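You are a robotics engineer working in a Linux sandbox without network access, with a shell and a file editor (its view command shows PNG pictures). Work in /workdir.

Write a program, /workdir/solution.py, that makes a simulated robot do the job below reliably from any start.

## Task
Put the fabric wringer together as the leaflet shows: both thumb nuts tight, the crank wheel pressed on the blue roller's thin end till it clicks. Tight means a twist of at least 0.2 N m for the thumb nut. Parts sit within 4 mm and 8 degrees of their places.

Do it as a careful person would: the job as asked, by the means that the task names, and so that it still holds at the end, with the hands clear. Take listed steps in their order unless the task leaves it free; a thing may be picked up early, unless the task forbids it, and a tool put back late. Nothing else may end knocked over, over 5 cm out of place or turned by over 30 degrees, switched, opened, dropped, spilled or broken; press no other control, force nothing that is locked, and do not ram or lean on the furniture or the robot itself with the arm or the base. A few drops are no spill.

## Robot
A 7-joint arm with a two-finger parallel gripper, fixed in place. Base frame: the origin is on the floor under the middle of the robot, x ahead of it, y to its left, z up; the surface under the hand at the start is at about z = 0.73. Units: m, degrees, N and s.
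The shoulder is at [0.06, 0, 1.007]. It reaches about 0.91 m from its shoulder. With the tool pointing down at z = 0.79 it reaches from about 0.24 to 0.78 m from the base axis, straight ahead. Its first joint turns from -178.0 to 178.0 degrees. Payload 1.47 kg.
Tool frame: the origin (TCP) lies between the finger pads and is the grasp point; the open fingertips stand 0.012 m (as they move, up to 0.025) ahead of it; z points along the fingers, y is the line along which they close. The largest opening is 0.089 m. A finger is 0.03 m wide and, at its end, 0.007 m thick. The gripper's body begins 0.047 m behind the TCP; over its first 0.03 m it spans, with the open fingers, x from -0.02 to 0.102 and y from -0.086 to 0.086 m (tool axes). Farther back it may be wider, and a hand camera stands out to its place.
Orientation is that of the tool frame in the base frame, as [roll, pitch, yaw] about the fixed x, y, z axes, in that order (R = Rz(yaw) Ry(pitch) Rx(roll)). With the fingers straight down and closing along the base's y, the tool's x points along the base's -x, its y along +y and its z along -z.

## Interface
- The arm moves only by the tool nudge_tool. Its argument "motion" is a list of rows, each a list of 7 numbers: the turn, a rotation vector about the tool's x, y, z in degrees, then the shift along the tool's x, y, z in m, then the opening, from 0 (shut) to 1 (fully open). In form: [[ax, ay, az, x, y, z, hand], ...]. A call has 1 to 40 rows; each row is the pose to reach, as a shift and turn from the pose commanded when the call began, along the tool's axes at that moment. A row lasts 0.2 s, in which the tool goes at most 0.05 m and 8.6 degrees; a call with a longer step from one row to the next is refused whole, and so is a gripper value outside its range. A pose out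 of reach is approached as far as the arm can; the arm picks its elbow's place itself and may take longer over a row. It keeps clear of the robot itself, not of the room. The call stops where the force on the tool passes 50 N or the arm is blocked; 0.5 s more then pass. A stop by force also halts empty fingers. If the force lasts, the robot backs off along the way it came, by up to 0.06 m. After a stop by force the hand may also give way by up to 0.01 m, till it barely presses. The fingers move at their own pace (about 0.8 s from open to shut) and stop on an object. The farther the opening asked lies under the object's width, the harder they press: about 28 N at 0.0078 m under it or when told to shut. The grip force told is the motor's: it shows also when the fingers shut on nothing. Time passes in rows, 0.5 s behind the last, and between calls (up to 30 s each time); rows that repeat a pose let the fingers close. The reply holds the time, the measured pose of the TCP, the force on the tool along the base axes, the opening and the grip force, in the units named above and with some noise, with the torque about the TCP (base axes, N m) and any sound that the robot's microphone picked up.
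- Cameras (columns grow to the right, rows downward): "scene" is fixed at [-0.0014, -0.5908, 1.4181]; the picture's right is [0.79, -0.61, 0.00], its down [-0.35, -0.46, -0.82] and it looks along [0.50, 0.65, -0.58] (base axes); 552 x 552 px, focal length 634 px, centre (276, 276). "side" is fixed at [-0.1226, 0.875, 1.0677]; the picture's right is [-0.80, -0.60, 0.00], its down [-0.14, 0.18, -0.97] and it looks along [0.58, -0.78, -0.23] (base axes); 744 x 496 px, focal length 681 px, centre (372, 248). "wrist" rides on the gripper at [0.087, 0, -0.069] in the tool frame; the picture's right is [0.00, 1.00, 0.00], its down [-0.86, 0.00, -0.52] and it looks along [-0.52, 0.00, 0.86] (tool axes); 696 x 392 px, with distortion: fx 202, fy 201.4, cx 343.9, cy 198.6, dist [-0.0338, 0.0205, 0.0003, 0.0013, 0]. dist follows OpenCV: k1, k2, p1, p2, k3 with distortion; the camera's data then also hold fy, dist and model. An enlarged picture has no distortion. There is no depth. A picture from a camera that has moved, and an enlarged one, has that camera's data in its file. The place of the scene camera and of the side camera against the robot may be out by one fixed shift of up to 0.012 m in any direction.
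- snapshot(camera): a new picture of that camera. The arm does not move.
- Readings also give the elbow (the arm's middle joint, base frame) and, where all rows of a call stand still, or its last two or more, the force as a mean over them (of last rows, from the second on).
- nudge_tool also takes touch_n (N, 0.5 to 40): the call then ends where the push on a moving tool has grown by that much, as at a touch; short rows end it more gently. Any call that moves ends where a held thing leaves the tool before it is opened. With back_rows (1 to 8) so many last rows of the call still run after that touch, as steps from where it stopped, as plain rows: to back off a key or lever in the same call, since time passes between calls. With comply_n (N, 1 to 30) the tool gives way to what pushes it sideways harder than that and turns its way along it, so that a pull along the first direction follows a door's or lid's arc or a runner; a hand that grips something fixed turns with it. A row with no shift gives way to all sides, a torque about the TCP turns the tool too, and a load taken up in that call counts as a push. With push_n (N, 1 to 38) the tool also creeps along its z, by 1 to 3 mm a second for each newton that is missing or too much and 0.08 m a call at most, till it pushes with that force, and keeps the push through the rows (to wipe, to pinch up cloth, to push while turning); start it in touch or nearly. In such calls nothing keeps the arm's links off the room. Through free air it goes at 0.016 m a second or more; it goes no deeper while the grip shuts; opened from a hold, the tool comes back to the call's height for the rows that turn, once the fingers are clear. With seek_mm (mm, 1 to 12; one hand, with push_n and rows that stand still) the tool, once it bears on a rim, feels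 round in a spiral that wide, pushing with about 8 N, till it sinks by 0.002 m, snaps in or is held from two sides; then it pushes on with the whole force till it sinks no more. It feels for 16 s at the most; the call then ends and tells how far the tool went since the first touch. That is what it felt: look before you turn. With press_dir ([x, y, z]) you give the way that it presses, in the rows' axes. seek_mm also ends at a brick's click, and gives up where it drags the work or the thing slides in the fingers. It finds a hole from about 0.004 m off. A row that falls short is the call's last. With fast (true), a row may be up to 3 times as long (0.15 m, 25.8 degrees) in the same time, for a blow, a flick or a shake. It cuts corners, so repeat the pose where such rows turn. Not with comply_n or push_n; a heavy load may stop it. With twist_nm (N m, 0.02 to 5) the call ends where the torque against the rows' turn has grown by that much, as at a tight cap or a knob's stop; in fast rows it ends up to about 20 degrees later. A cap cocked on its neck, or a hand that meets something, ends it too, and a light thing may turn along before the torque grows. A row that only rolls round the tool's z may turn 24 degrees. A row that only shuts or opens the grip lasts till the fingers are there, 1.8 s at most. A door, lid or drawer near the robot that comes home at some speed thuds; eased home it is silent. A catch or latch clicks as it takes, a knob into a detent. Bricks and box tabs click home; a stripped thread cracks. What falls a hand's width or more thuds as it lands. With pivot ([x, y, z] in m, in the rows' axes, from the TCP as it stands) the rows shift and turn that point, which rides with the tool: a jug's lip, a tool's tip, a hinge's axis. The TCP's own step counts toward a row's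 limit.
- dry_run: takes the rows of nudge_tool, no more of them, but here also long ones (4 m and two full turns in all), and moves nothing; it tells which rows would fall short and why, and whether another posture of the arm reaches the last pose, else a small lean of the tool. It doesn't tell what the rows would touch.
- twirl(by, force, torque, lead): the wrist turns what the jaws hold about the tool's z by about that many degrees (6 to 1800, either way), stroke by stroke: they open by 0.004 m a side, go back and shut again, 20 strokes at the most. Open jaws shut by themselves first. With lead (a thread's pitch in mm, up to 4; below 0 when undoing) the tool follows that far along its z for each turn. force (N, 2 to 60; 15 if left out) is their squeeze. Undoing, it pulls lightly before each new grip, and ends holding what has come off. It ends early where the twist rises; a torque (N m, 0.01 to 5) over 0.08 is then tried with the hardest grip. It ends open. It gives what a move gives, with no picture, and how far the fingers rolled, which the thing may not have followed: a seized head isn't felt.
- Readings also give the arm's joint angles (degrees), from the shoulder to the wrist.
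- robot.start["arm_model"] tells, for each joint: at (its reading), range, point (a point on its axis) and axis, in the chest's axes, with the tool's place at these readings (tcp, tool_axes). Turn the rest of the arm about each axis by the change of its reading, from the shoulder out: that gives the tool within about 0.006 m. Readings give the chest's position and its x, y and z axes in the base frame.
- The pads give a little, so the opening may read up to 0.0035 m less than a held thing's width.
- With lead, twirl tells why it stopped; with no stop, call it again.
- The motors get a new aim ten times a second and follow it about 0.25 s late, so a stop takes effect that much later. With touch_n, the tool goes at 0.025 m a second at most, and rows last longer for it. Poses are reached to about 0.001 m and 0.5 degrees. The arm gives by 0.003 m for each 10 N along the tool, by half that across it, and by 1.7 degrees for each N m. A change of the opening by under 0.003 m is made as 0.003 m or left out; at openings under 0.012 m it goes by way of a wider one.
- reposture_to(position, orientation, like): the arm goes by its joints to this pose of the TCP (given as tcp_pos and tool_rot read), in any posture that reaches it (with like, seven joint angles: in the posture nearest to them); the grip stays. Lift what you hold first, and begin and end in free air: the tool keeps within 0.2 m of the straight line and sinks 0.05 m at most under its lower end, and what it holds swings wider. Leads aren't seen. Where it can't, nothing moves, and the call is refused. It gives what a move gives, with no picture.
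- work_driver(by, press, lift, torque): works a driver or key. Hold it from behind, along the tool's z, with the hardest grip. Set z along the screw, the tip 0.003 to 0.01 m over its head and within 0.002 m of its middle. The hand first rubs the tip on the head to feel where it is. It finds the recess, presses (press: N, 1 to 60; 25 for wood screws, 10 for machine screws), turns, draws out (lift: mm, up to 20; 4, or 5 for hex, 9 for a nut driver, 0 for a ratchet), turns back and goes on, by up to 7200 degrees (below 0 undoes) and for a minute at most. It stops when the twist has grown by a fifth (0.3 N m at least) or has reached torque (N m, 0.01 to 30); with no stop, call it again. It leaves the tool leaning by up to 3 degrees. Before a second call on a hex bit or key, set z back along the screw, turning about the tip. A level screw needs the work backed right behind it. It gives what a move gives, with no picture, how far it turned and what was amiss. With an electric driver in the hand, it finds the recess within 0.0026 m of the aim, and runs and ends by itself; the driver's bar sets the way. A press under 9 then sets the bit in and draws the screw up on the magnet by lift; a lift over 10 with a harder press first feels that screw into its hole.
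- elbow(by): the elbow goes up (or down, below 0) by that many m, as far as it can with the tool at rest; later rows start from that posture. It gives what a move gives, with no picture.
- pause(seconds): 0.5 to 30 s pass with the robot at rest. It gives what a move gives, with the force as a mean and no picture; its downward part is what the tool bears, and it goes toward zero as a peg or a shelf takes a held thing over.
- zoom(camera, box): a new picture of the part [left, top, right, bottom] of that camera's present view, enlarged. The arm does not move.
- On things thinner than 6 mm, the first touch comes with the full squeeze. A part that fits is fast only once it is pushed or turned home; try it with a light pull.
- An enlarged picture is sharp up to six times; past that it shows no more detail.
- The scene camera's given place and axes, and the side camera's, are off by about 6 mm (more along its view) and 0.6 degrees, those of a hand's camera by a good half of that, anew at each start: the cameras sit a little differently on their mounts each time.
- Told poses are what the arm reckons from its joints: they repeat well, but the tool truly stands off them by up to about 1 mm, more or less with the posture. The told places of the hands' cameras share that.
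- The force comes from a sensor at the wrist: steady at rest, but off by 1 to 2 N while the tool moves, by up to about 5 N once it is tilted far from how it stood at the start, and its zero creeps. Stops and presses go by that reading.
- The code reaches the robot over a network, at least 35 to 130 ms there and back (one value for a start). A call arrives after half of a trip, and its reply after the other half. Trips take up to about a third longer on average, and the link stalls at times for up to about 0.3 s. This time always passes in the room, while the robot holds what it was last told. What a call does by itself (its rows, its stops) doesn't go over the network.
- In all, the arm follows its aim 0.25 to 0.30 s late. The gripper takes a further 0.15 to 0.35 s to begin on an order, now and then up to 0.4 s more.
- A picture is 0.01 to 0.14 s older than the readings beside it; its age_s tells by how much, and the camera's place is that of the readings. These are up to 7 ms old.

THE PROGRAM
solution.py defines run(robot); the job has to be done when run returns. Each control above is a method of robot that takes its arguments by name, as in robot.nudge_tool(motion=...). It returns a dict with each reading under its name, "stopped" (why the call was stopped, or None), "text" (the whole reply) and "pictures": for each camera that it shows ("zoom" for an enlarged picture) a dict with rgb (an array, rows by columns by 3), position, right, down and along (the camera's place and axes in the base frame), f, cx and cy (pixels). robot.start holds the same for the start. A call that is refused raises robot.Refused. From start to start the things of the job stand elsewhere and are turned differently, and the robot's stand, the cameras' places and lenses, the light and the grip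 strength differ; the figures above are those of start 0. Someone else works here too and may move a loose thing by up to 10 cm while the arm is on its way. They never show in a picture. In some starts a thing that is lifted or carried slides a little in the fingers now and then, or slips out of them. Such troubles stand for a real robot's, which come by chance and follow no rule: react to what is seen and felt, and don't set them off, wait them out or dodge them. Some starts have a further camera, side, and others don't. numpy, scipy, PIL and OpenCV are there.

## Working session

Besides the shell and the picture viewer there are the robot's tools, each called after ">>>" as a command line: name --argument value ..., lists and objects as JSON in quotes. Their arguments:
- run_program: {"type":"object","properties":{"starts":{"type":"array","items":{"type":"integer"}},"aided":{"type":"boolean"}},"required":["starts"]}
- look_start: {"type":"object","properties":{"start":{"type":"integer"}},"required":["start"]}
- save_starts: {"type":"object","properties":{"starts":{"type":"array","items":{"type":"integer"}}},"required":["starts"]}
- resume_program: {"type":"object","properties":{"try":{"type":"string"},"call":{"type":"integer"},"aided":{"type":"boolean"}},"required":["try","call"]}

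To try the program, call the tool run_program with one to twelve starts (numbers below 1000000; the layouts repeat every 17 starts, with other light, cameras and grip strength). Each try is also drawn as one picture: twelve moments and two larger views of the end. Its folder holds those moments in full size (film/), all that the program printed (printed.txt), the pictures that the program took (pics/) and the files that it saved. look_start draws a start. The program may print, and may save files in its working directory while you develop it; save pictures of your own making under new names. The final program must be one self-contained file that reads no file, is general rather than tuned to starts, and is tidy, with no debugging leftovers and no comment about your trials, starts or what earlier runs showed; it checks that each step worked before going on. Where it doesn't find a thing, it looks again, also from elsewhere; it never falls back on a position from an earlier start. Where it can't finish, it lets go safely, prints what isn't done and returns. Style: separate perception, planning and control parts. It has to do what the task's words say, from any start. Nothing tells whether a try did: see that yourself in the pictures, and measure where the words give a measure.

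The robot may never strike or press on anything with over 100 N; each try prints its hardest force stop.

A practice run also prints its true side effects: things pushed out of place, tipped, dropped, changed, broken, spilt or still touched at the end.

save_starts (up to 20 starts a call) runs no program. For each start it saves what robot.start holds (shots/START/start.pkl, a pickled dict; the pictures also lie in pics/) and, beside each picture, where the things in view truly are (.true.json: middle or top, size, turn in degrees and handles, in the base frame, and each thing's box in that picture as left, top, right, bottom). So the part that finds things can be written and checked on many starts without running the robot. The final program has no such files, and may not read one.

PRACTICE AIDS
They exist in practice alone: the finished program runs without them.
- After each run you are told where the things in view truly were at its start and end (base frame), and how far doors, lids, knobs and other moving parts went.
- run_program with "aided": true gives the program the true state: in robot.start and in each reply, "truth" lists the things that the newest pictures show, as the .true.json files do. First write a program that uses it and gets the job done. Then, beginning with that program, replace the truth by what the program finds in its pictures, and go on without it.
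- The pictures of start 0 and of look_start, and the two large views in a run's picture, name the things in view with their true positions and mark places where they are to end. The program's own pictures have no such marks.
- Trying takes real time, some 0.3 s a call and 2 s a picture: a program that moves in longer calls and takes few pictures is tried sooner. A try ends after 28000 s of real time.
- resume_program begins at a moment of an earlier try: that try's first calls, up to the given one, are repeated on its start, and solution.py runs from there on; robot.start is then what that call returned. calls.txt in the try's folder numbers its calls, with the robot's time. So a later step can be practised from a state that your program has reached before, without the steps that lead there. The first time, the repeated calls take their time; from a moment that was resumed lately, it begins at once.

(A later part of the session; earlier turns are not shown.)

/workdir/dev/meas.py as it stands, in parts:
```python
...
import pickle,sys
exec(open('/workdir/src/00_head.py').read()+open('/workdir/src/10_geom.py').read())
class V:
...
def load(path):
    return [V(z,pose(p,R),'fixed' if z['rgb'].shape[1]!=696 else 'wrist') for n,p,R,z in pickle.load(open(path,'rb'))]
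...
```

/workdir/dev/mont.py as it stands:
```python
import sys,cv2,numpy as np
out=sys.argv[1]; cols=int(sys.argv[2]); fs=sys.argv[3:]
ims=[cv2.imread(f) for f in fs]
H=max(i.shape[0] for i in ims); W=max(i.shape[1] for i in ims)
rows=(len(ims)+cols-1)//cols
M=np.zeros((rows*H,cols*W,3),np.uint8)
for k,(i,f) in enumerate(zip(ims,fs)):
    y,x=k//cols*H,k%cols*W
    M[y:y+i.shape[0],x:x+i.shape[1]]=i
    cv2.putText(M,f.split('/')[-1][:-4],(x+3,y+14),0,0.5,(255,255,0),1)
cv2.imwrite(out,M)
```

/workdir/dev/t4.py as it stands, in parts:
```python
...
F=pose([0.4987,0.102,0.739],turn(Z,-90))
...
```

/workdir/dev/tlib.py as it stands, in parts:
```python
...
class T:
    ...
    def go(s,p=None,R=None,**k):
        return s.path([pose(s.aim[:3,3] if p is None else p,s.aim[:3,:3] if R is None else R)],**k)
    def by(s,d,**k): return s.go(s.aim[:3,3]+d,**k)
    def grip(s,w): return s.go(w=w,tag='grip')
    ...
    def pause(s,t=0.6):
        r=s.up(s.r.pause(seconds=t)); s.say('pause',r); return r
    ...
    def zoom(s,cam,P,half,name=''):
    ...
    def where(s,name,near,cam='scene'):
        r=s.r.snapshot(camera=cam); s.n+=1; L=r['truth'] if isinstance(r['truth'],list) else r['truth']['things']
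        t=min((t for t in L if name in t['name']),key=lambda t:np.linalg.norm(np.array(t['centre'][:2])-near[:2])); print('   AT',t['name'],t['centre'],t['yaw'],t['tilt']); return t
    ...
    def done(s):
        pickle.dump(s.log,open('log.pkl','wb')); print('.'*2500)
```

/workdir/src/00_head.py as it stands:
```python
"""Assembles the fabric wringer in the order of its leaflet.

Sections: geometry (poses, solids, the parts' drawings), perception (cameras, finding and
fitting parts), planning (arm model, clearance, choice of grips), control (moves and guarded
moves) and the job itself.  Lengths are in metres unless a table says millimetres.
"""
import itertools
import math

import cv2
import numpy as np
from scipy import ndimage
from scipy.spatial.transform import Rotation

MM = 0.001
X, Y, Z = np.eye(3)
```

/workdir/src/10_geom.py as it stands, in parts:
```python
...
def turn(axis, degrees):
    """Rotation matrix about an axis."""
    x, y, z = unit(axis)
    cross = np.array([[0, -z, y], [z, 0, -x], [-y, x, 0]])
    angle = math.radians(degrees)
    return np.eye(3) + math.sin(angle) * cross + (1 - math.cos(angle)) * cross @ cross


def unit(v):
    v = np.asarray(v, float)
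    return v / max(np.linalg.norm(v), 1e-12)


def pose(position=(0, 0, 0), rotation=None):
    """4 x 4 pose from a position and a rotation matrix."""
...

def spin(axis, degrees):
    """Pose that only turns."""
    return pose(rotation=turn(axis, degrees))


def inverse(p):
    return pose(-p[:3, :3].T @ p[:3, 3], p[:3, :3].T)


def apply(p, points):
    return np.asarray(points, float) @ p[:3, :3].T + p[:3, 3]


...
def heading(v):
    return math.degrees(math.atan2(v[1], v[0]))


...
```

```bash
cd /workdir; r=$(ls -d runs/* | tail -1); grep -av '^\(elbow\|chest\|joint\|grip_w\|gripper_f\|wrist_t\|ft_f\|time_s\|\.\.\.\)' $r/printed.txt | cut -c1-300; python3 dev/mont.py dev/m.png 4 $r/z*.png; tail -1 $r/calls.txt
```

```text
rep [102.1, -98.8, 310.9] F [-0.1, 0.2, 0.0] T [-0.03, -0.01, 0.0] w 0.0888 0   # 3
   AT brass bearing [0.404, 0.214, 0.748] -45.0 0
go [-112.3, -94.8, 28.0] F [0.0, 0.0, 0.1] T [0.0, 0.01, 0.0] w 0.0288 0 row 4: TOUCH  # 8
grip [-112.3, -94.7, 28.1] F [0.1, 0.0, -0.0] T [0.0, 0.0, 0.0] w 0.0211 28   # 9
pause [-111.7, -94.1, 240.7] F [0.1, -0.0, -0.6] T [0.0, 0.02, 0.0] w 0.0211 28   # 11
grip [-104.5, 0.8, 115.7] F [0.2, -0.1, 0.0] T [0.0, 0.01, 0.0] w 0.0323 0   # 15
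   AT brass bearing [0.298, 0.074, 0.748] -68.0 0
grip [28.1, -200.8, 28.8] F [-0.1, -0.1, 0.3] T [0.0, -0.01, 0.0] w 0.0211 28   # 22
pause [27.5, -200.0, 241.5] F [-0.1, -0.1, -0.4] T [0.02, -0.01, 0.0] w 0.0211 28   # 24
grip [105.4, -0.4, 116.3] F [-0.1, -0.2, -0.0] T [0.03, -0.02, 0.0] w 0.0323 0   # 28
grip [-284.5, -9.1, 36.3] F [-1.0, 0.5, 0.4] T [-0.05, 0.05, -0.09] w 0.0356 28   # 34
pause [-284.8, -8.2, 240.0] F [-0.1, -0.1, -3.4] T [-0.07, -0.03, -0.01] w 0.0356 28   # 36
go [20.9, 0.8, 63.4] F [-0.4, -0.2, -2.3] T [-0.05, 0.01, 0.07] w 0.0356 28 row 21: TOUCH  # 39
grip [20.5, -0.2, 63.6] F [-0.1, -0.4, -0.4] T [0.03, -0.01, 0.0] w 0.05 0   # 40
grip [-285.4, 61.3, 36.4] F [0.4, -0.7, 0.3] T [0.08, -0.04, -0.14] w 0.0356 28   # 46
pause [-285.6, 61.2, 240.6] F [-0.2, -0.2, -3.4] T [-0.01, -0.02, 0.0] w 0.0356 28   # 48
go [19.7, -0.2, 99.7] F [0.0, -0.2, -2.6] T [-0.01, -0.01, -0.01] w 0.0356 28 row 14: TOUCH  # 51
grip [19.7, -0.2, 99.8] F [-0.1, -0.0, -0.4] T [0.01, -0.01, 0.0] w 0.05 0   # 52
grip [-305.5, -110.6, 24.5] F [-0.0, 0.0, 0.3] T [0.16, -0.03, 0.02] w 0.056 28   # 58
pause [-304.8, -110.6, 241.5] F [-0.1, 0.0, -1.1] T [0.0, -0.02, 0.0] w 0.056 28   # 60
go [-0.3, -0.4, 158.1] F [-0.2, 0.2, 0.7] T [0.15, 0.05, 0.01] w 0.056 28 row 8: TOUCH  # 63
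grip [-0.3, -0.4, 158.1] F [-0.1, -0.0, 0.3] T [0.02, -0.01, -0.01] w 0.0704 0   # 64
grip [300.1, 72.1, 35.1] F [0.0, 0.0, 0.3] T [0.03, 0.0, -0.02] w 0.0116 28   # 70
pause [300.8, 71.6, 240.4] F [-0.3, 0.2, -0.6] T [-0.03, -0.06, -0.01] w 0.0116 28   # 72
go [1.7, 51.3, 107.8] F [2.6, 0.1, 0.3] T [-0.02, 0.1, -0.03] w 0.0116 28 row 14: TOUCH  # 75
pause [1.7, 50.9, 108.8] F [4.0, -0.1, 0.5] T [0.01, 0.17, -0.04] w 0.0116 28   # 76
rod at [ 1.7        46.24125719 91.41333513]
   TRUE guide rod [0.522, -0.198, 0.757] 0.0 90 [0.747, 0.767]
   TRUE guide rod [0.545, 0.101, 0.831] 180.0 90 [0.821, 0.841]
grip [0.5, 51.8, 111.6] F [1.8, -0.2, 0.8] T [0.03, 0.14, -0.02] w 0.0164 0   # 80
   TRUE wringer frame [0.499, 0.102, 0.819] -90.0 0 [0.739, 0.899]
   TRUE top bar [0.497, 0.102, 0.879] -90.0 0 [0.873, 0.885]
   TRUE guide rod [0.522, -0.198, 0.757] 0.0 90 [0.747, 0.767]
   TRUE guide rod [0.545, 0.102, 0.809] -180.0 90 [0.799, 0.819]
grip [298.7, 21.5, 36.5] F [-0.1, 0.1, 0.2] T [-0.02, -0.04, -0.03] w 0.0116 28   # 88
pause [298.1, 20.0, 240.9] F [-0.4, 0.1, -0.7] T [-0.03, -0.05, 0.0] w 0.0116 28   # 90
go [-1.6, -58.2, 110.3] F [-0.5, 0.0, -1.0] T [0.0, -0.07, 0.0] w 0.0116 28 row 12: the arm was blocked (arm near the robot's body)  # 93
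pause [-1.5, -58.3, 110.3] F [-0.5, -0.1, -0.8] T [0.01, -0.05, 0.01] w 0.0116 28   # 94
rod at [ -1.5        -46.72982303  96.51120002]
   TRUE guide rod [0.453, 0.103, 0.835] 0.0 90 [0.822, 0.848]
   TRUE guide rod [0.545, 0.102, 0.809] -180.0 90 [0.799, 0.819]
grip [-2.3, -60.7, 112.3] F [-0.5, 0.0, -0.5] T [-0.01, -0.07, 0.0] w 0.0168 0   # 98
   TRUE wringer frame [0.499, 0.102, 0.819] -90.0 0 [0.739, 0.899]
   TRUE top bar [0.497, 0.102, 0.879] -90.0 0 [0.873, 0.885]
   TRUE guide rod [0.453, 0.103, 0.809] 0.0 90 [0.796, 0.822]
   TRUE guide rod [0.545, 0.102, 0.809] -180.0 90 [0.799, 0.819]
grip [147.3, -204.4, 31.7] F [-0.1, 0.1, -0.4] T [0.04, 0.0, -0.02] w 0.0556 28   # 106
pause [147.1, -204.4, 151.9] F [-0.2, -0.0, -1.0] T [0.03, -0.02, -0.04] w 0.0556 28   # 108
   TRUE crank wheel [0.294, -0.039, 0.887] -177.0 0 [0.859, 0.916]
go [250.8, -34.2, 210.4] F [-0.1, 0.1, -0.4] T [-0.03, -0.03, -0.01] w 0.0556 28  out of reach, approached as far as the arm can: row 4 (row 4: joint 6, 7 at its end (1 is at the shoulder); short by 0.002 m and 3.0 degrees) # 112
pause [217.8, 27.0, 58.6] F [-0.3, 0.0, -0.6] T [0.0, -0.03, -0.02] w 0.0556 28   # 115
   TRUE wringer frame [0.499, 0.102, 0.819] -90.0 0 [0.739, 0.899]
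   TRUE blue drive roller [0.499, 0.092, 0.791] 180.0 90 [0.77, 0.811]
   TRUE crank wheel [0.529, -0.114, 0.791] -62.0 90 [0.762, 0.821]
pause [201.7, 58.3, 59.1] F [-0.3, 0.1, -0.8] T [-0.01, -0.04, -0.03] w 0.0556 28   # 119
   TRUE wringer frame [0.499, 0.102, 0.819] -90.0 0 [0.739, 0.899]
   TRUE blue drive roller [0.499, 0.092, 0.791] 180.0 90 [0.77, 0.811]
   TRUE crank wheel [0.56, -0.098, 0.792] -62.0 90 [0.762, 0.822]
pause [165.5, 129.6, 58.9] F [-0.4, 0.2, -0.6] T [-0.01, -0.06, -0.04] w 0.0552 28   # 122
   TRUE wringer frame [0.499, 0.102, 0.819] -90.0 0 [0.739, 0.899]
   TRUE blue drive roller [0.499, 0.092, 0.791] 180.0 90 [0.77, 0.811]
   TRUE crank wheel [0.632, -0.062, 0.792] -61.0 91 [0.761, 0.823]
   TRUE wringer frame [0.499, 0.102, 0.819] -90.0 0 [0.739, 0.899]
   TRUE blue drive roller [0.499, 0.092, 0.791] 180.0 90 [0.77, 0.811]
   TRUE crank wheel [0.674, -0.04, 0.793] -61.0 91 [0.762, 0.824]
   TRUE wringer frame [0.499, 0.102, 0.819] -90.0 0 [0.739, 0.899]
   TRUE blue drive roller [0.499, 0.092, 0.791] 180.0 90 [0.77, 0.811]
   TRUE crank wheel [0.706, -0.024, 0.793] -61.0 91 [0.761, 0.824]
   TRUE wringer frame [0.499, 0.102, 0.819] -90.0 0 [0.739, 0.899]
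   TRUE blue drive roller [0.499, 0.092, 0.791] 180.0 90 [0.77, 0.811]
   TRUE crank wheel [0.745, -0.004, 0.792] -61.0 91 [0.76, 0.823]
go [96.3, 264.4, 59.7] F [-0.8, -0.2, -0.4] T [0.0, -0.08, -0.03] w 0.0552 27  out of reach, approached as far as the arm can: row 5 (row 5: joint 7 at its end (1 is at the shoulder); short by 0.0 m and 0.0 degrees) # 130
   TRUE wringer frame [0.499, 0.102, 0.819] -90.0 0 [0.739, 0.899]
   TRUE blue drive roller [0.499, 0.092, 0.791] 180.0 90 [0.77, 0.811]
   TRUE crank wheel [0.767, 0.007, 0.793] -61.0 91 [0.761, 0.824]
grip [96.2, 264.5, 59.9] F [-0.6, 0.1, -0.3] T [-0.03, -0.07, -0.05] w 0.0696 0   # 132
go [96.2, 264.5, 59.8] F [-0.6, 0.0, -0.3] T [0.02, -0.08, -0.02] w 0.0696 0  out of reach, approached as far as the arm can: row 1 (row 1: joint 7 at its end (1 is at the shoulder); short by 0.03 m and 0.0 degrees) # 133
   TRUE wringer frame [0.499, 0.102, 0.819] -90.0 0 [0.739, 0.899]
   TRUE blue drive roller [0.499, 0.092, 0.791] 180.0 90 [0.77, 0.811]
   TRUE guide rod [0.453, 0.103, 0.809] 0.0 90 [0.796, 0.822]
   TRUE guide rod [0.545, 0.102, 0.809] -180.0 90 [0.799, 0.819]
   TRUE crank wheel [0.666, -0.063, 0.757] 135.0 55 [0.715, 0.8]
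133 219.2 s zoom
```

View /workdir/dev/m.png

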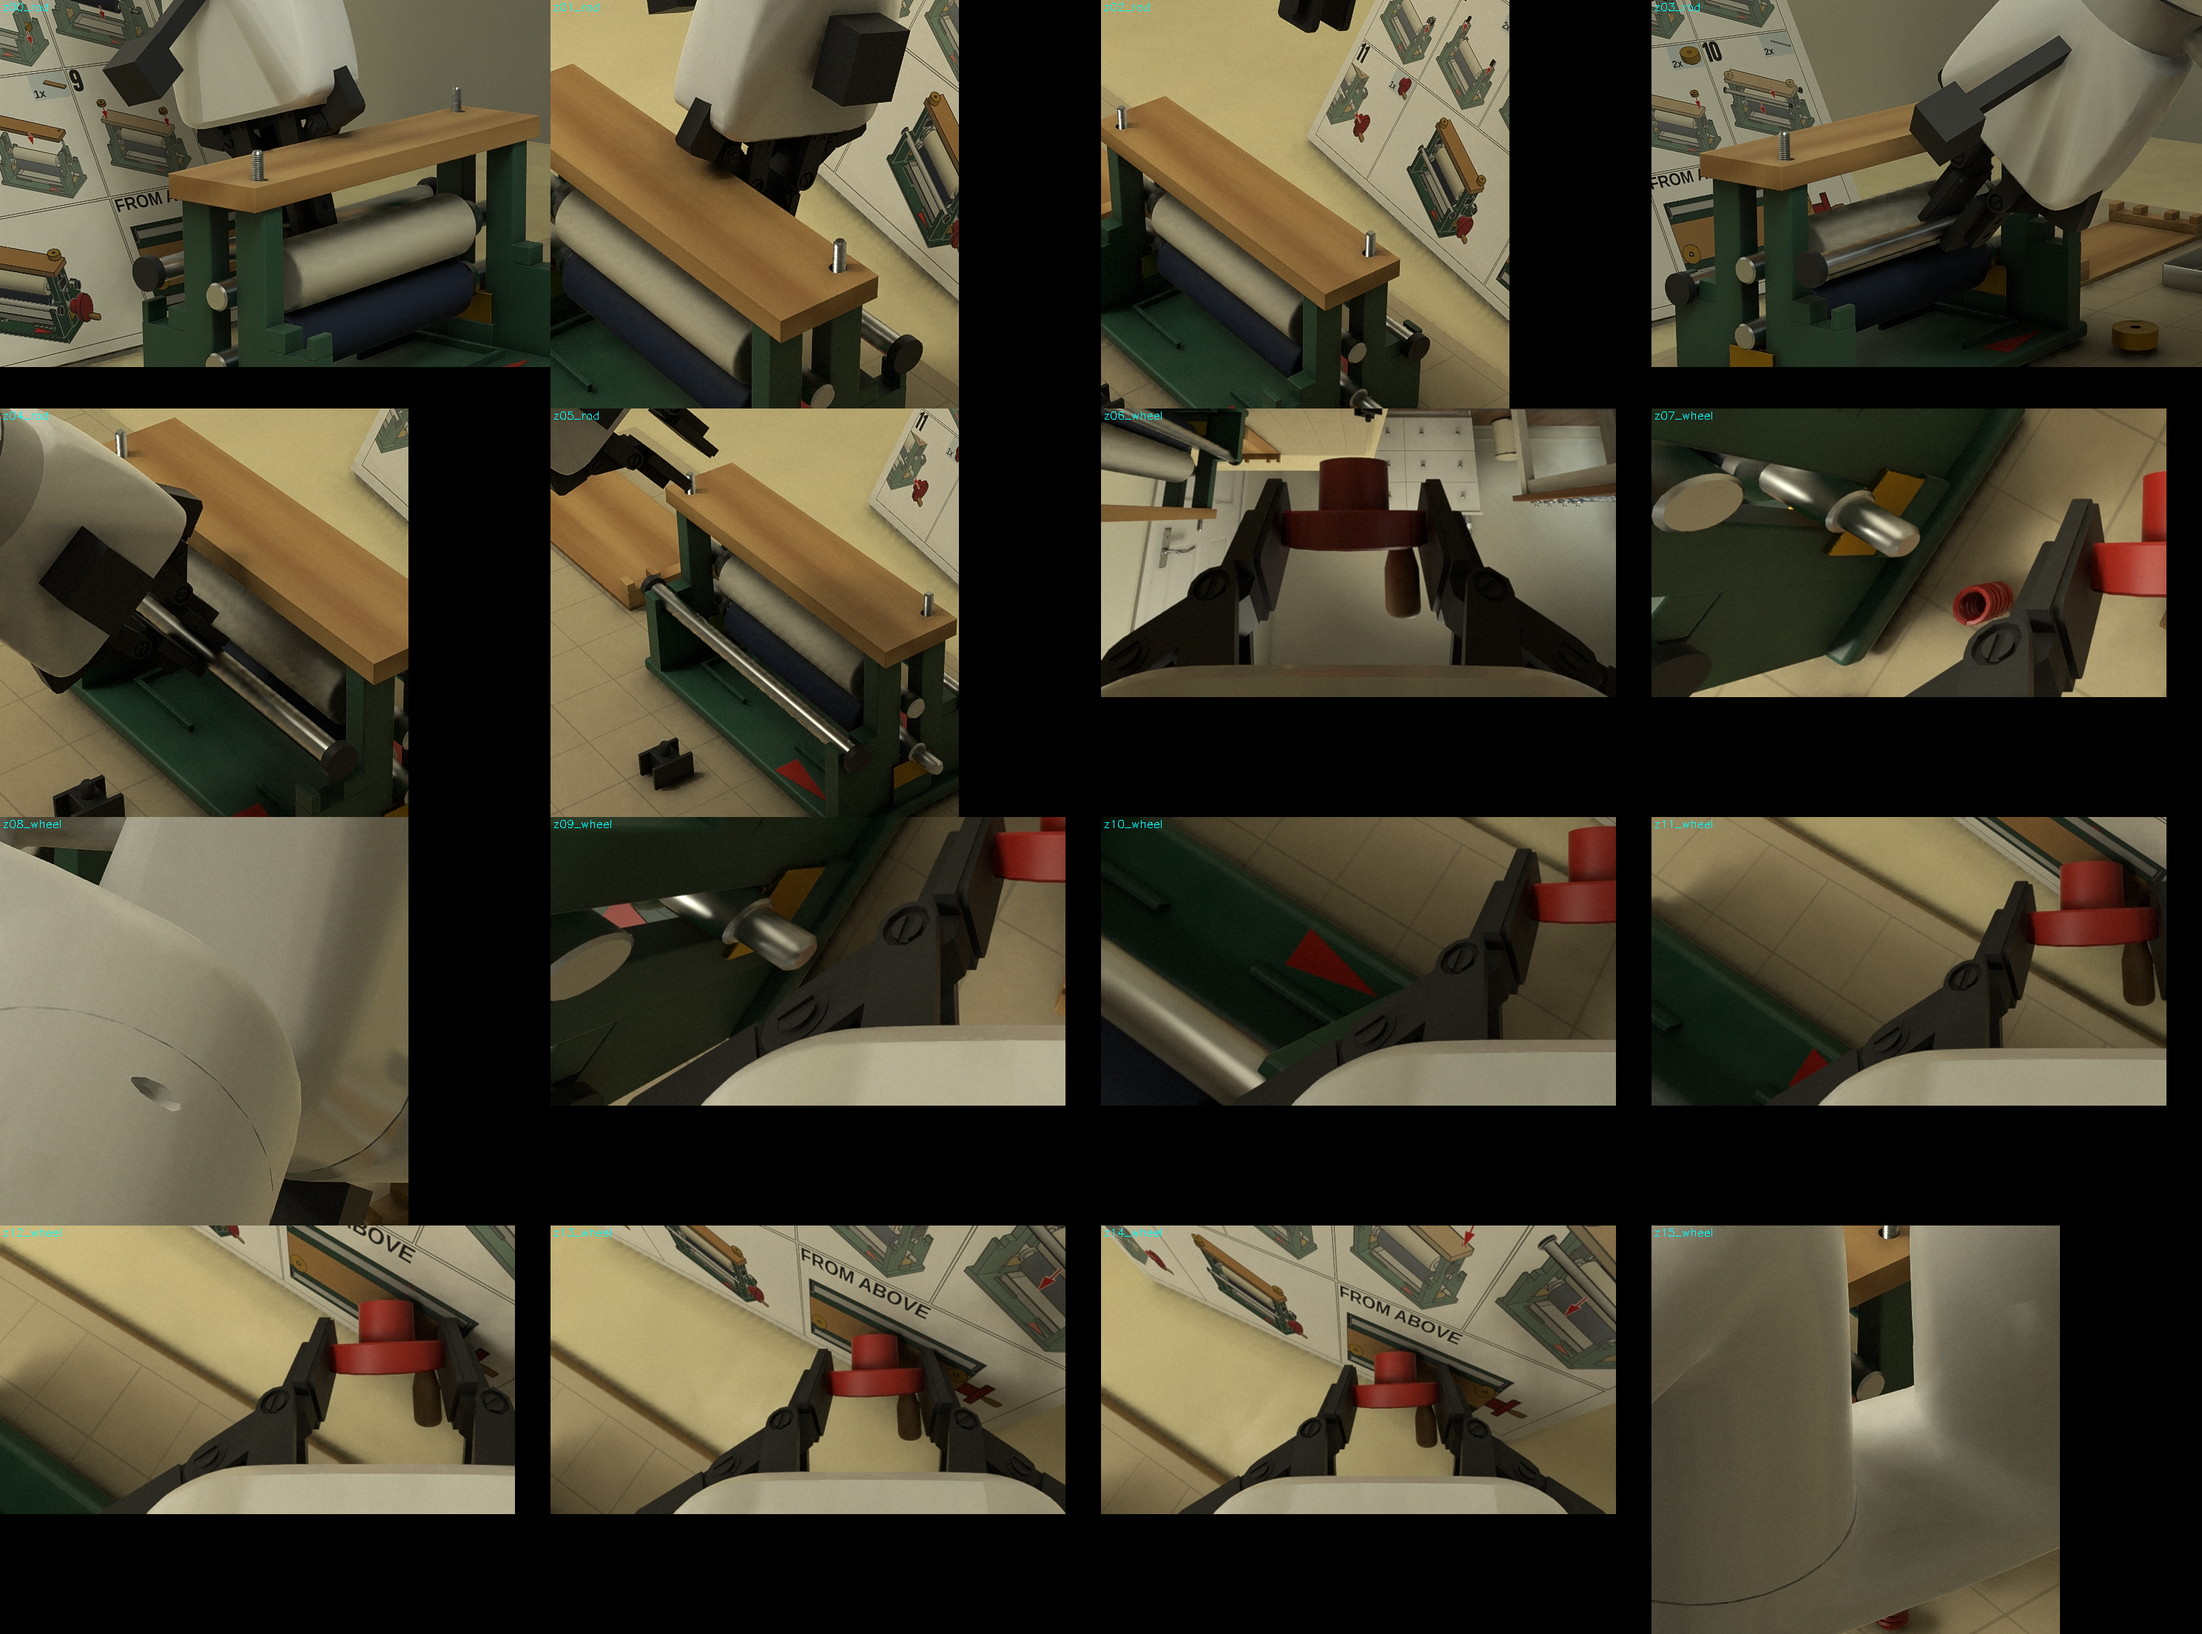

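```bash
cd /workdir; cat > src/40_kin.py <<'EOF'


# ======================================================================================
# Planning
# ======================================================================================

class Kinematics:
    """The arm's joints: where they put the tool, and which angles reach a pose."""

    USUAL = np.array([0.0, 0.0, 0.0, 125.0, 0.0, 55.0, 0.0])
    STRAIN = np.array([0.0, 0.3, 1.0, 0.0, 0.25, 0.0, 0.1])
    MARGIN = np.array([10.0, 10.0, 10.0, 3.0, 12.0, 10.0, 8.0])

    def __init__(self, start):
        model = start["arm_model"]
        chest = pose(start["chest position"], np.array(start["chest axes"]).T)
        self.at = np.array(model["at"])
        self.limits = np.array(model["range"]).T + np.outer([1, -1], self.MARGIN)
        self.points = apply(chest, model["point"])
        self.axes = np.array([unit(a) for a in model["axis"]]) @ chest[:3, :3].T
        self.tool = chest @ pose(model["tcp"], squared(np.array(model["tool_axes"]).T))
        self.shoulder = self.points[1]
        self.cross = np.array([np.cross(np.eye(3), a) for a in self.axes])

    def forward(self, joints):
        """Tool poses, joint points and joint axes for rows of joint angles."""
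        angles = np.radians(np.atleast_2d(joints) - self.at)[..., None, None]
        steps = np.tile(np.eye(4), (len(angles), 7, 1, 1))
        steps[..., :3, :3] += (np.sin(angles) * self.cross
                               + (1 - np.cos(angles)) * (self.cross @ self.cross))
        steps[..., :3, 3] = self.points - np.einsum("njab,jb->nja", steps[..., :3, :3], self.points)
        for j in range(1, 7):
            steps[:, j] = steps[:, j - 1] @ steps[:, j]
        points = np.einsum("njab,jb->nja", steps[..., :3, :3], self.points) + steps[..., :3, 3]
        axes = np.einsum("njab,jb->nja", steps[..., :3, :3], self.axes)
        return steps[:, 6] @ self.tool, points, axes

    def solve(self, targets, seeds, rounds=30, relax=0.0):
        """Joint angles for each target from its seed, and whether they reach it."""
        joints = np.array(seeds, float)
        for left in range(rounds, -1, -1):
            tools, points, axes = self.forward(joints)
            turns = targets[:, :3, :3] @ tools[:, :3, :3].transpose(0, 2, 1)
            error = np.c_[(targets - tools)[:, :3, 3], 0.3 * Rotation.from_matrix(turns).as_rotvec()]
            if left == 0:
                return joints, np.linalg.norm(error, axis=1) < 1.0 * MM
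            columns = np.concatenate([np.cross(axes, tools[:, None, :3, 3] - points), 0.3 * axes], 2)
            drift = np.radians(self.USUAL - joints) * self.STRAIN * (relax if left > 8 else 0)
            error -= np.einsum("nja,nj->na", columns, drift)
            gram = columns.transpose(0, 2, 1) @ columns + 2e-4 * np.eye(6)
            step = np.degrees(drift + (columns @ np.linalg.solve(gram, error[..., None]))[..., 0])
            step /= np.maximum(1, np.abs(step).max(axis=1, keepdims=True) / 25)
            joints = np.clip(joints + step, *self.limits)

    def strain(self, joints):
        """How awkward a posture is: far from the usual one, near a limit or near a dead point."""
        room = np.minimum(joints - self.limits[0], self.limits[1] - joints)
        cramped = (np.maximum(0, 1 - room[..., [4, 6]] / 25) ** 2).sum(axis=-1)
        dead = np.maximum(0, 1 - joints[..., 5] / 22) ** 2
        return ((self.STRAIN * np.radians(joints - self.USUAL) ** 2).sum(axis=-1)
                + cramped + np.minimum(dead, 1.5))

    def postures(self, targets):
        """The least awkward posture for each target and its strain, infinite if out of reach."""
        targets = np.asarray(targets)
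        variants = [(0, 0, 55), (0, 70, 55), (0, -70, 55), (0, 0, -25), (35, 0, 55), (-35, 0, 55)]
        seeds = np.tile(self.USUAL, (len(targets), len(variants), 1))
        seeds[:, :, [2, 4, 5]] = variants
        for target, rows in zip(targets, seeds):
            azimuth = heading(target[:3, 3] - 0.2 * target[:3, 2] - self.shoulder)
            rows[:, 0] = azimuth - rows[:, 2]
        tools = self.forward(seeds.reshape(-1, 7))[0]
        many = np.repeat(targets, len(variants), axis=0)
        between = tools[:, :3, :3].transpose(0, 2, 1) @ many[:, :3, :3]
        roll = np.arctan2(between[:, 1, 0] - between[:, 0, 1], between[:, 0, 0] + between[:, 1, 1])
        seeds = seeds.reshape(-1, 7)
        seeds[:, 6] = np.degrees(roll)
        joints, reached = self.solve(many, seeds, relax=0.3)
        strains = np.where(reached, self.strain(joints), np.inf).reshape(len(targets), -1)
        best = strains.argmin(axis=1) + np.arange(len(targets)) * len(variants)
        return joints[best], strains.min(axis=1)
EOF
python3 - <<'EOF'
s=open('/workdir/src/10_geom.py').read()
s=s.replace('''def spin(axis''','''def squared(matrix):
    """The rotation matrix nearest to a rounded one."""
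    u, _, v = np.linalg.svd(matrix)
    return u @ v


def spin(axis''')
open('/workdir/src/10_geom.py','w').write(s)
EOF
cat > dev/k1.py <<'EOF'
import pickle,json,time
exec(''.join(open(f'/workdir/src/{n}.py').read() for n in('00_head','10_geom','40_kin')))
np.set_printoptions(precision=3,suppress=True,linewidth=200)
def down(yaw,pitch=0,roll=0): return turn(Z,yaw)@turn(X,180)@turn(Y,pitch)@turn(X,roll)
def truth(s):
    T={}
    d=pickle.load(open(f'/workdir/shots/{s}/start.pkl','rb'))
    for c in d['pictures']:
        for t in json.load(open(f'/workdir/shots/{s}/pics/000_{c}.true.json'))['things']: T[(t['name'],tuple(t['centre']))]=t
    return d,list(T.values())
if __name__=='__main__':
  for s in range(17):
    d,T=truth(s); K=Kinematics(d)
    if s==0: print(K.forward([[24,13,-13,133,5,34,-83],[20,-47,-3,155,-2,72,-3]])[0])
    f=[t for t in T if 'frame' in t['name']][0]; F=pose([*f['centre'][:2],0.739],turn(Z,f['yaw']))
    print('start',s,d['tcp_pos'],d['tool_rot'],np.round(d['joint angles']),K.shoulder,'frame',f['centre'],f['yaw'],list(d['pictures']))
    for cam in (180,0):
        P=[F@pose([0.175,0,0.052],turn(Y,a)@down(cam))@pose([0,0,-0.01]) for a in (20,30,45,60)]
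        t=time.time(); q,st=K.postures(P)
        print('   cam',cam,' '.join(f'{e:.2f}' for e in st),q[2].round(),end='')
    print()
EOF
python3 dev/k1.py
```

```text
[[[-0.004  1.     0.008  0.502]
  [ 1.     0.004 -0.     0.084]
  [-0.     0.008 -1.     0.796]
  [ 0.     0.     0.     1.   ]]

 [[ 0.93   0.368 -0.002  0.297]
  [ 0.368 -0.93   0.005  0.071]
  [-0.    -0.005 -1.     0.966]
  [ 0.     0.     0.     1.   ]]]
start 0 [0.3728, -0.1199, 1.0732] [-180.0, 0.0, -180.0] [-86. -45.  43. 124.  29.  92. 129.] [0.06  0.    1.007] frame [0.499, 0.102, 0.819] -90.0 ['scene', 'wrist', 'side']
   cam 180 0.56 0.68 0.83 1.01 [ -36.   27.    9.  116.   39.   66. -143.]   cam 0 0.16 0.18 0.24 0.31 [-31.  27.   3. 116.  41.  68.  36.]
start 1 [0.4285, 0.2592, 1.0603] [180.0, 0.0, 179.9] [  35.   -6.    0.  108.    0.   78. -145.] [0.06  0.    1.007] frame [0.437, 0.465, 0.819] -45.0 ['scene', 'wrist', 'side']
   cam 180 0.61 0.72 0.88 1.07 [  14.   55.    9.   70.   33.   79. -128.]   cam 0 0.31 0.35 0.46 0.64 [16. 55.  5. 69. 36. 81. 51.]
start 2 [0.354, -0.3489, 1.0571] [180.0, 0.0, -179.9] [-49.  -4.  -1. 107.  -0.  77. 130.] [0.06  0.    1.007] frame [0.61, 0.076, 0.819] -179.0 ['scene', 'wrist', 'side']
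   cam 180 0.98 1.60 1.56 6.76 [ 25.  18.  -1. 173.  19. -55.   5.]   cam 0 1.50 2.25 2.48 2.69 [  14.   -3.   -2.  158. -157.   21.  -14.]
start 3 [0.4545, 0.0875, 1.0049] [-180.0, 0.0, 180.0] [  55.  -18.  -38.  125.  -12.   70. -157.] [ 0.06  -0.     1.007] frame [0.437, 0.465, 0.819] -45.0 ['scene', 'wrist', 'side']
   cam 180 0.61 0.72 0.88 1.07 [  14.   55.    9.   70.   33.   79. -128.]   cam 0 0.31 0.35 0.46 0.63 [16. 55.  5. 69. 37. 81. 51.]
start 4 [0.4536, 0.2816, 1.037] [180.0, 0.0, -180.0] [  33.    1.    3.  104.    0.   75. -144.] [ 0.06  -0.     1.007] frame [0.485, 0.43, 0.819] -46.0 ['scene', 'wrist', 'side']
   cam 180 0.66 0.77 0.95 inf [  10.   64.    9.   54.   31.   87. -126.]   cam 0 0.34 0.40 0.55 inf [12. 64.  5. 53. 34. 88. 52.]
start 5 [0.4281, -0.1751, 1.0186] [179.9, 0.0, 180.0] [-44. -14.  16. 122.   4.  71. 151.] [0.06  0.    1.007] frame [0.488, -0.03, 0.819] -90.0 ['scene', 'wrist', 'side']
   cam 180 0.64 0.73 0.86 1.01 [ -49.   38.    9.   98.   28.   78. -145.]   cam 0 0.14 0.17 0.24 0.35 [-44.  38.   3.  98.  31.  79.  33.]
start 6 [0.3356, -0.2956, 1.0106] [-179.9, 0.1, -179.9] [-47. -14.   0. 124.   0.  70. 133.] [0.06  0.    1.007] frame [0.543, -0.154, 0.819] -89.0 ['scene', 'wrist', 'side']
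   cam 180 0.76 0.87 1.10 inf [ -50.   71.    8.   38.   23.  104. -137.]   cam 0 0.25 0.33 0.58 inf [-48.  71.   4.  38.  26. 105.  42.]
start 7 [0.0858, -0.4084, 1.0509] [-180.0, 0.0, 180.0] [-86. -14.  -0. 117.  -0.  76.  94.] [ 0.06  -0.     1.007] frame [0.403, -0.302, 0.819] -136.0 ['scene', 'wrist', 'side']
   cam 180 0.59 0.70 0.83 0.98 [ -87.   35.    8.  104.   34.   73. -142.]   cam 0 0.16 0.18 0.25 0.35 [-82.  34.   3. 104.  36.  74.  36.]
start 8 [0.4433, 0.0607, 1.1074] [179.9, 0.0, -180.0] [  85.  -37.  -53.  110.  -29.   94. -144.] [0.06  0.    1.007] frame [0.421, 0.482, 0.819] -41.0 ['scene', 'wrist', 'side']
   cam 180 0.63 0.74 0.91 1.12 [  17.   58.    9.   64.   32.   82. -127.]   cam 0 0.32 0.37 0.49 0.70 [19. 58.  5. 63. 35. 83. 51.]
start 9 [0.1951, 0.3632, 1.0016] [-180.0, 0.0, 180.0] [  70.  -17.   -1.  129.   -0.   68. -110.] [ 0.06  -0.     1.007] frame [0.421, 0.355, 0.819] -44.0 ['scene', 'wrist', 'side']
   cam 180 0.63 0.72 0.87 1.02 [   4.   47.    9.   83.   30.   80. -137.]   cam 0 0.20 0.24 0.34 0.48 [ 8. 47.  4. 83. 33. 82. 41.]
start 10 [0.4103, 0.3418, 1.0361] [180.0, 0.0, 180.0] [  43.    2.    2.  103.   -0.   75. -136.] [0.06  0.    1.007] frame [0.477, 0.431, 0.819] -45.0 ['scene', 'wrist', 'side']
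   cam 180 0.66 0.77 0.95 inf [  11.   63.    9.   55.   30.   87. -127.]   cam 0 0.33 0.39 0.54 inf [13. 63.  5. 55. 34. 88. 52.]
start 11 [0.3824, 0.0841, 1.1037] [-180.0, 0.0, -180.0] [  80.  -44.  -42.  119.  -27.   96. -136.] [ 0.06  -0.     1.007] frame [0.638, 0.02, 0.819] -90.0 ['scene', 'wrist', 'side']
   cam 180 0.63 0.74 0.90 1.10 [ -35.   56.    9.   67.   31.   83. -130.]   cam 0 0.29 0.34 0.45 0.65 [-33.  56.   5.  67.  35.  84.  49.]
start 12 [0.1286, 0.4409, 1.0873] [180.0, 0.0, -180.0] [ 80.  -6.   1. 104.   0.  82. -99.] [0.06  0.    1.007] frame [0.494, 0.342, 0.819] 41.0 ['scene', 'wrist', 'side']
   cam 180 inf inf inf inf [ 40.  76.  -3.  25.   1. 113. 167.]   cam 0 inf inf inf inf [ 40.  76.  -1.  25.  -0. 113.  -2.]
start 13 [0.3872, 0.1868, 1.0106] [180.0, 0.0, 179.9] [  68.  -24.  -33.  129.  -13.   72. -138.] [0.06  0.    1.007] frame [0.438, 0.408, 0.819] -46.0 ['scene', 'wrist', 'side']
   cam 180 0.61 0.71 0.87 1.04 [   8.   50.    9.   78.   32.   79. -132.]   cam 0 0.25 0.29 0.39 0.55 [11. 50.  4. 77. 35. 80. 46.]
start 14 [0.5003, 0.0201, 1.022] [-179.9, 0.0, -180.0] [  89.  -34.  -70.  114.  -32.   80. -151.] [ 0.06  -0.     1.007] frame [0.474, 0.442, 0.819] -44.0 ['scene', 'wrist', 'side']
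   cam 180 0.67 0.78 0.96 inf [  12.   65.    9.   51.   30.   88. -126.]   cam 0 0.34 0.40 0.56 inf [14. 65.  5. 51. 34. 89. 53.]
start 15 [0.3956, 0.1469, 1.0133] [180.0, 0.0, 180.0] [  73.  -30.  -40.  130.  -20.   74. -138.] [0.06  0.    1.007] frame [0.402, 0.501, 0.819] -45.0 ['scene', 'wrist', 'side']
   cam 180 0.57 0.68 0.85 1.03 [  17.   50.   10.   78.   36.   74. -127.]   cam 0 0.31 0.34 0.43 0.58 [20. 50.  5. 78. 39. 75. 51.]
start 16 [0.4203, -0.0176, 1.0344] [179.9, -0.1, 179.9] [  75.  -51.  -54.  125.  -38.   91. -146.] [0.06  0.    1.007] frame [0.464, 0.313, 0.819] -46.0 ['scene', 'wrist', 'side']
   cam 180 0.66 0.76 0.91 1.09 [  -1.   53.    9.   73.   27.   86. -137.]   cam 0 0.22 0.26 0.38 0.57 [ 3. 52.  4. 72. 31. 87. 41.]
```

```bash
cd /workdir; python3 dev/mont.py dev/m.png 4 shots/{12,2,14,16}/pics/000_scene.png shots/{12,2,14,16}/pics/000_wrist.png
```

```text
(no output)
```

View /workdir/dev/m.png

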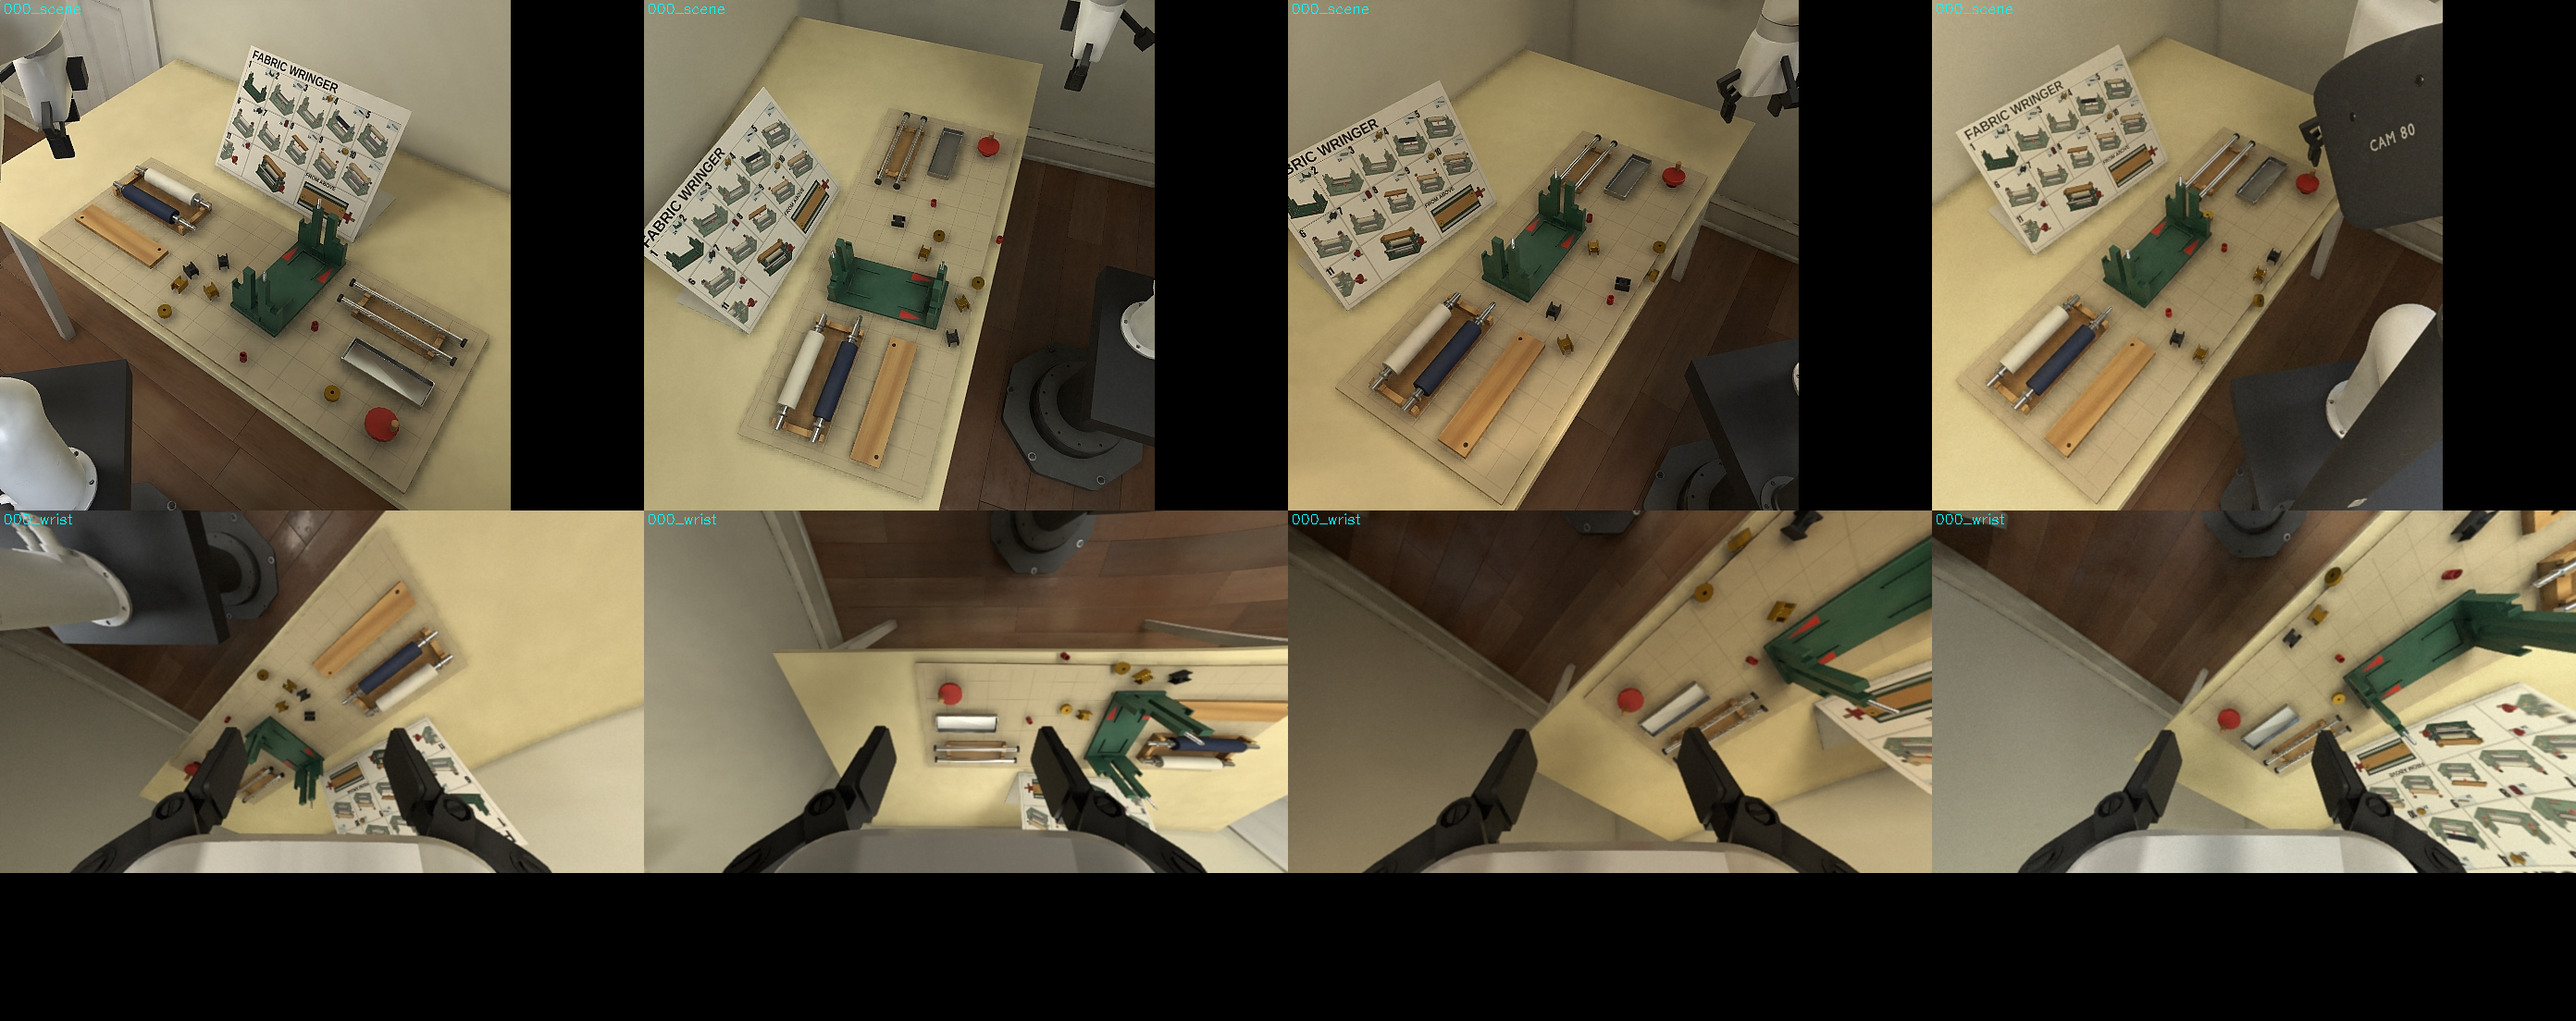

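```bash
cd /workdir; sed -n 96,103p runs/010_start0/calls.txt; cat > dev/t5.py <<'EOF'
START=0
def run(robot):
    x=T(robot); x.quiet=0
    try: job(x)
    finally: x.done()
F=pose([0.4987,0.102,0.739],turn(Z,-90))
def fp(a,b,c): return apply(F,np.array([a,b,c])*MM)
def job(x):
    K=Kinematics(pickle.load(open('/workdir/shots/0/start.pkl','rb'))) if 'arm_model' not in x.r.start else Kinematics(x.r.start)
    def rep(p,R):
        q,s=K.postures([pose(p,R)]); print('plan',q.round(),s); x.rep(p,R,like=q[0])
    x.go([*x.aim[:2,3],1.02])
    W=np.array([0.295,-0.039,0.739+0.025]); R=turn(Z,60)@turn(X,45)@down(-90); back=-R[:,2]
    rep(W+back*0.1+[0,0,0.15],R); x.go(W+back*0.06,R,w=0.075); x.go(W+back*0.01,touch_n=4,step=0.005); x.grip(0); x.by([0,0,0.2]); x.pause()
    R=turn(X,45)@down(90); back=-R[:,2]
    rep(fp(190,0,200)+back*0.01,R); x.go(fp(175,0,52.3)+back*0.01); x.pause()
    x.truth(x.zoom('wrist',fp(140,0,52),0.04,'wheel'),['wheel','frame','blue']); x.zoom('side',fp(140,0,52),0.1,'wheel')
    x.go(fp(140,0,52.3)+back*0.01,touch_n=4,step=0.003); x.pause()
    x.truth(x.zoom('wrist',fp(140,0,52),0.04,'wheel'),['wheel','frame','blue'])
    d=[float(v) for v in x.aim[:3,:3].T@Y]
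    x.go(hold=2,push_n=10,seek_mm=3,press_dir=d); x.pause()
    x.truth(x.zoom('wrist',fp(140,0,52),0.04,'wheel'),['wheel','frame','blue'])
    for n in (14,18,22,28):
        r=x.go(hold=4,push_n=n,press_dir=d)
        x.truth(x.zoom('wrist',fp(140,0,52),0.04,'wheel'),['wheel','frame','blue'])
        if 'click' in r['text'] or apply(inverse(F),x.tool[:3,3])[0]<0.135: break
    x.grip(0.07); x.by(back*0.06); x.truth(x.zoom('scene',fp(100,0,52),0.08,'wheel'),['wheel','frame','blue','rod'])
EOF
cat src/00_head.py src/10_geom.py src/40_kin.py dev/tlib.py dev/t5.py > solution.py
python3 - <<'EOF'
import pickle
d=pickle.load(open('/workdir/shots/0/start.pkl','rb'))
open('/workdir/solution.py','a').write('')
EOF
```

```text
96 157.5 s nudge_tool
97 158.7 s nudge_tool
98 160.7 s nudge_tool
99 162.0 s nudge_tool
100 162.1 s zoom
101 165.3 s nudge_tool
102 168.4 s nudge_tool
103 170.2 s nudge_tool
```

>>> resume_program --try "010_start0" --call 99 --aided true

```text
start 0: the program ran to its end; ended at 217 s after 29 calls; force stops 0; side effects: none; picture: runs/011_start0/film.png
truly, at the start (base frame, m): wringer frame middle [0.499, 0.102, 0.819], turned -90.0 degrees; drip pan middle [0.438, -0.228, 0.747], turned -90.0 degrees; blue drive roller middle [0.489, 0.397, 0.764], turned 180.0 degrees; white roller middle [0.561, 0.407, 0.764], turned 180.0 degrees; top bar middle [0.389, 0.407, 0.745], turned -90.0 degrees; brass bearing middle [0.404, 0.214, 0.748], turned -45.0 degrees; pressure block middle [0.28, 0.197, 0.752], turned 60.0 degrees; red spring middle [0.292, 0.11, 0.749], turned -168.0 degrees; guide rod middle [0.523, -0.198, 0.757], turned 0.0 degrees; brass bearing middle [0.298, 0.074, 0.748], turned -68.0 degrees; pressure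 block middle [0.393, 0.116, 0.752], turned -91.0 degrees; red spring middle [0.482, -0.05, 0.749], turned -165.0 degrees; guide rod middle [0.571, -0.198, 0.757], turned 0.0 degrees; thumb nut middle [0.408, -0.019, 0.746], turned -84.0 degrees; thumb nut middle [0.343, -0.172, 0.746], turned -90.0 degrees; crank wheel middle [0.295, -0.039, 0.767], turned -177.0 degrees
truly, at the end (base frame, m): wringer frame middle [0.497, 0.112, 0.819], turned -91.0 degrees; drip pan middle [0.438, -0.227, 0.747], turned -90.0 degrees; blue drive roller middle [0.497, 0.107, 0.793], turned 170.0 degrees; white roller middle [0.498, 0.116, 0.829], turned 176.0 degrees; top bar middle [0.496, 0.112, 0.879], turned -91.0 degrees; brass bearing middle [0.498, 0.218, 0.775], turned -91.0 degrees; pressure block middle [0.28, 0.198, 0.752], turned 60.0 degrees; red spring middle [0.292, 0.111, 0.749], turned -168.0 degrees; guide rod middle [0.451, 0.113, 0.809], turned -1.0 degrees; brass bearing middle [0.496, 0.007, 0.775], turned -91.0 degrees; pressure block middle [0.393, 0.117, 0.752], turned -91.0 degrees; red spring middle [0.482, -0.049, 0.749], turned -165.0 degrees; guide rod middle [0.543, 0.111, 0.809], turned 179.0 degrees; thumb nut middle [0.408, -0.018, 0.746], turned -84.0 degrees; thumb nut middle [0.343, -0.171, 0.746], turned -90.0 degrees; crank wheel middle [0.496, -0.032, 0.79], turned 1.0 degrees
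................................................................................................................................................................................................................................................................................................................................................................................................................................................................................................................................................................................................................................................................................................................................................................................................................................................................................................................................................................................................................................................................................................................................................................................................................................................................................................................................................................................................................................................................................................................................................................................................................................................................................................................................................................................................................................................................................................................................................................................................................................................................................................................................................................................................................................................................................................................................................................................................................................................................................................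...................................................................................................
```

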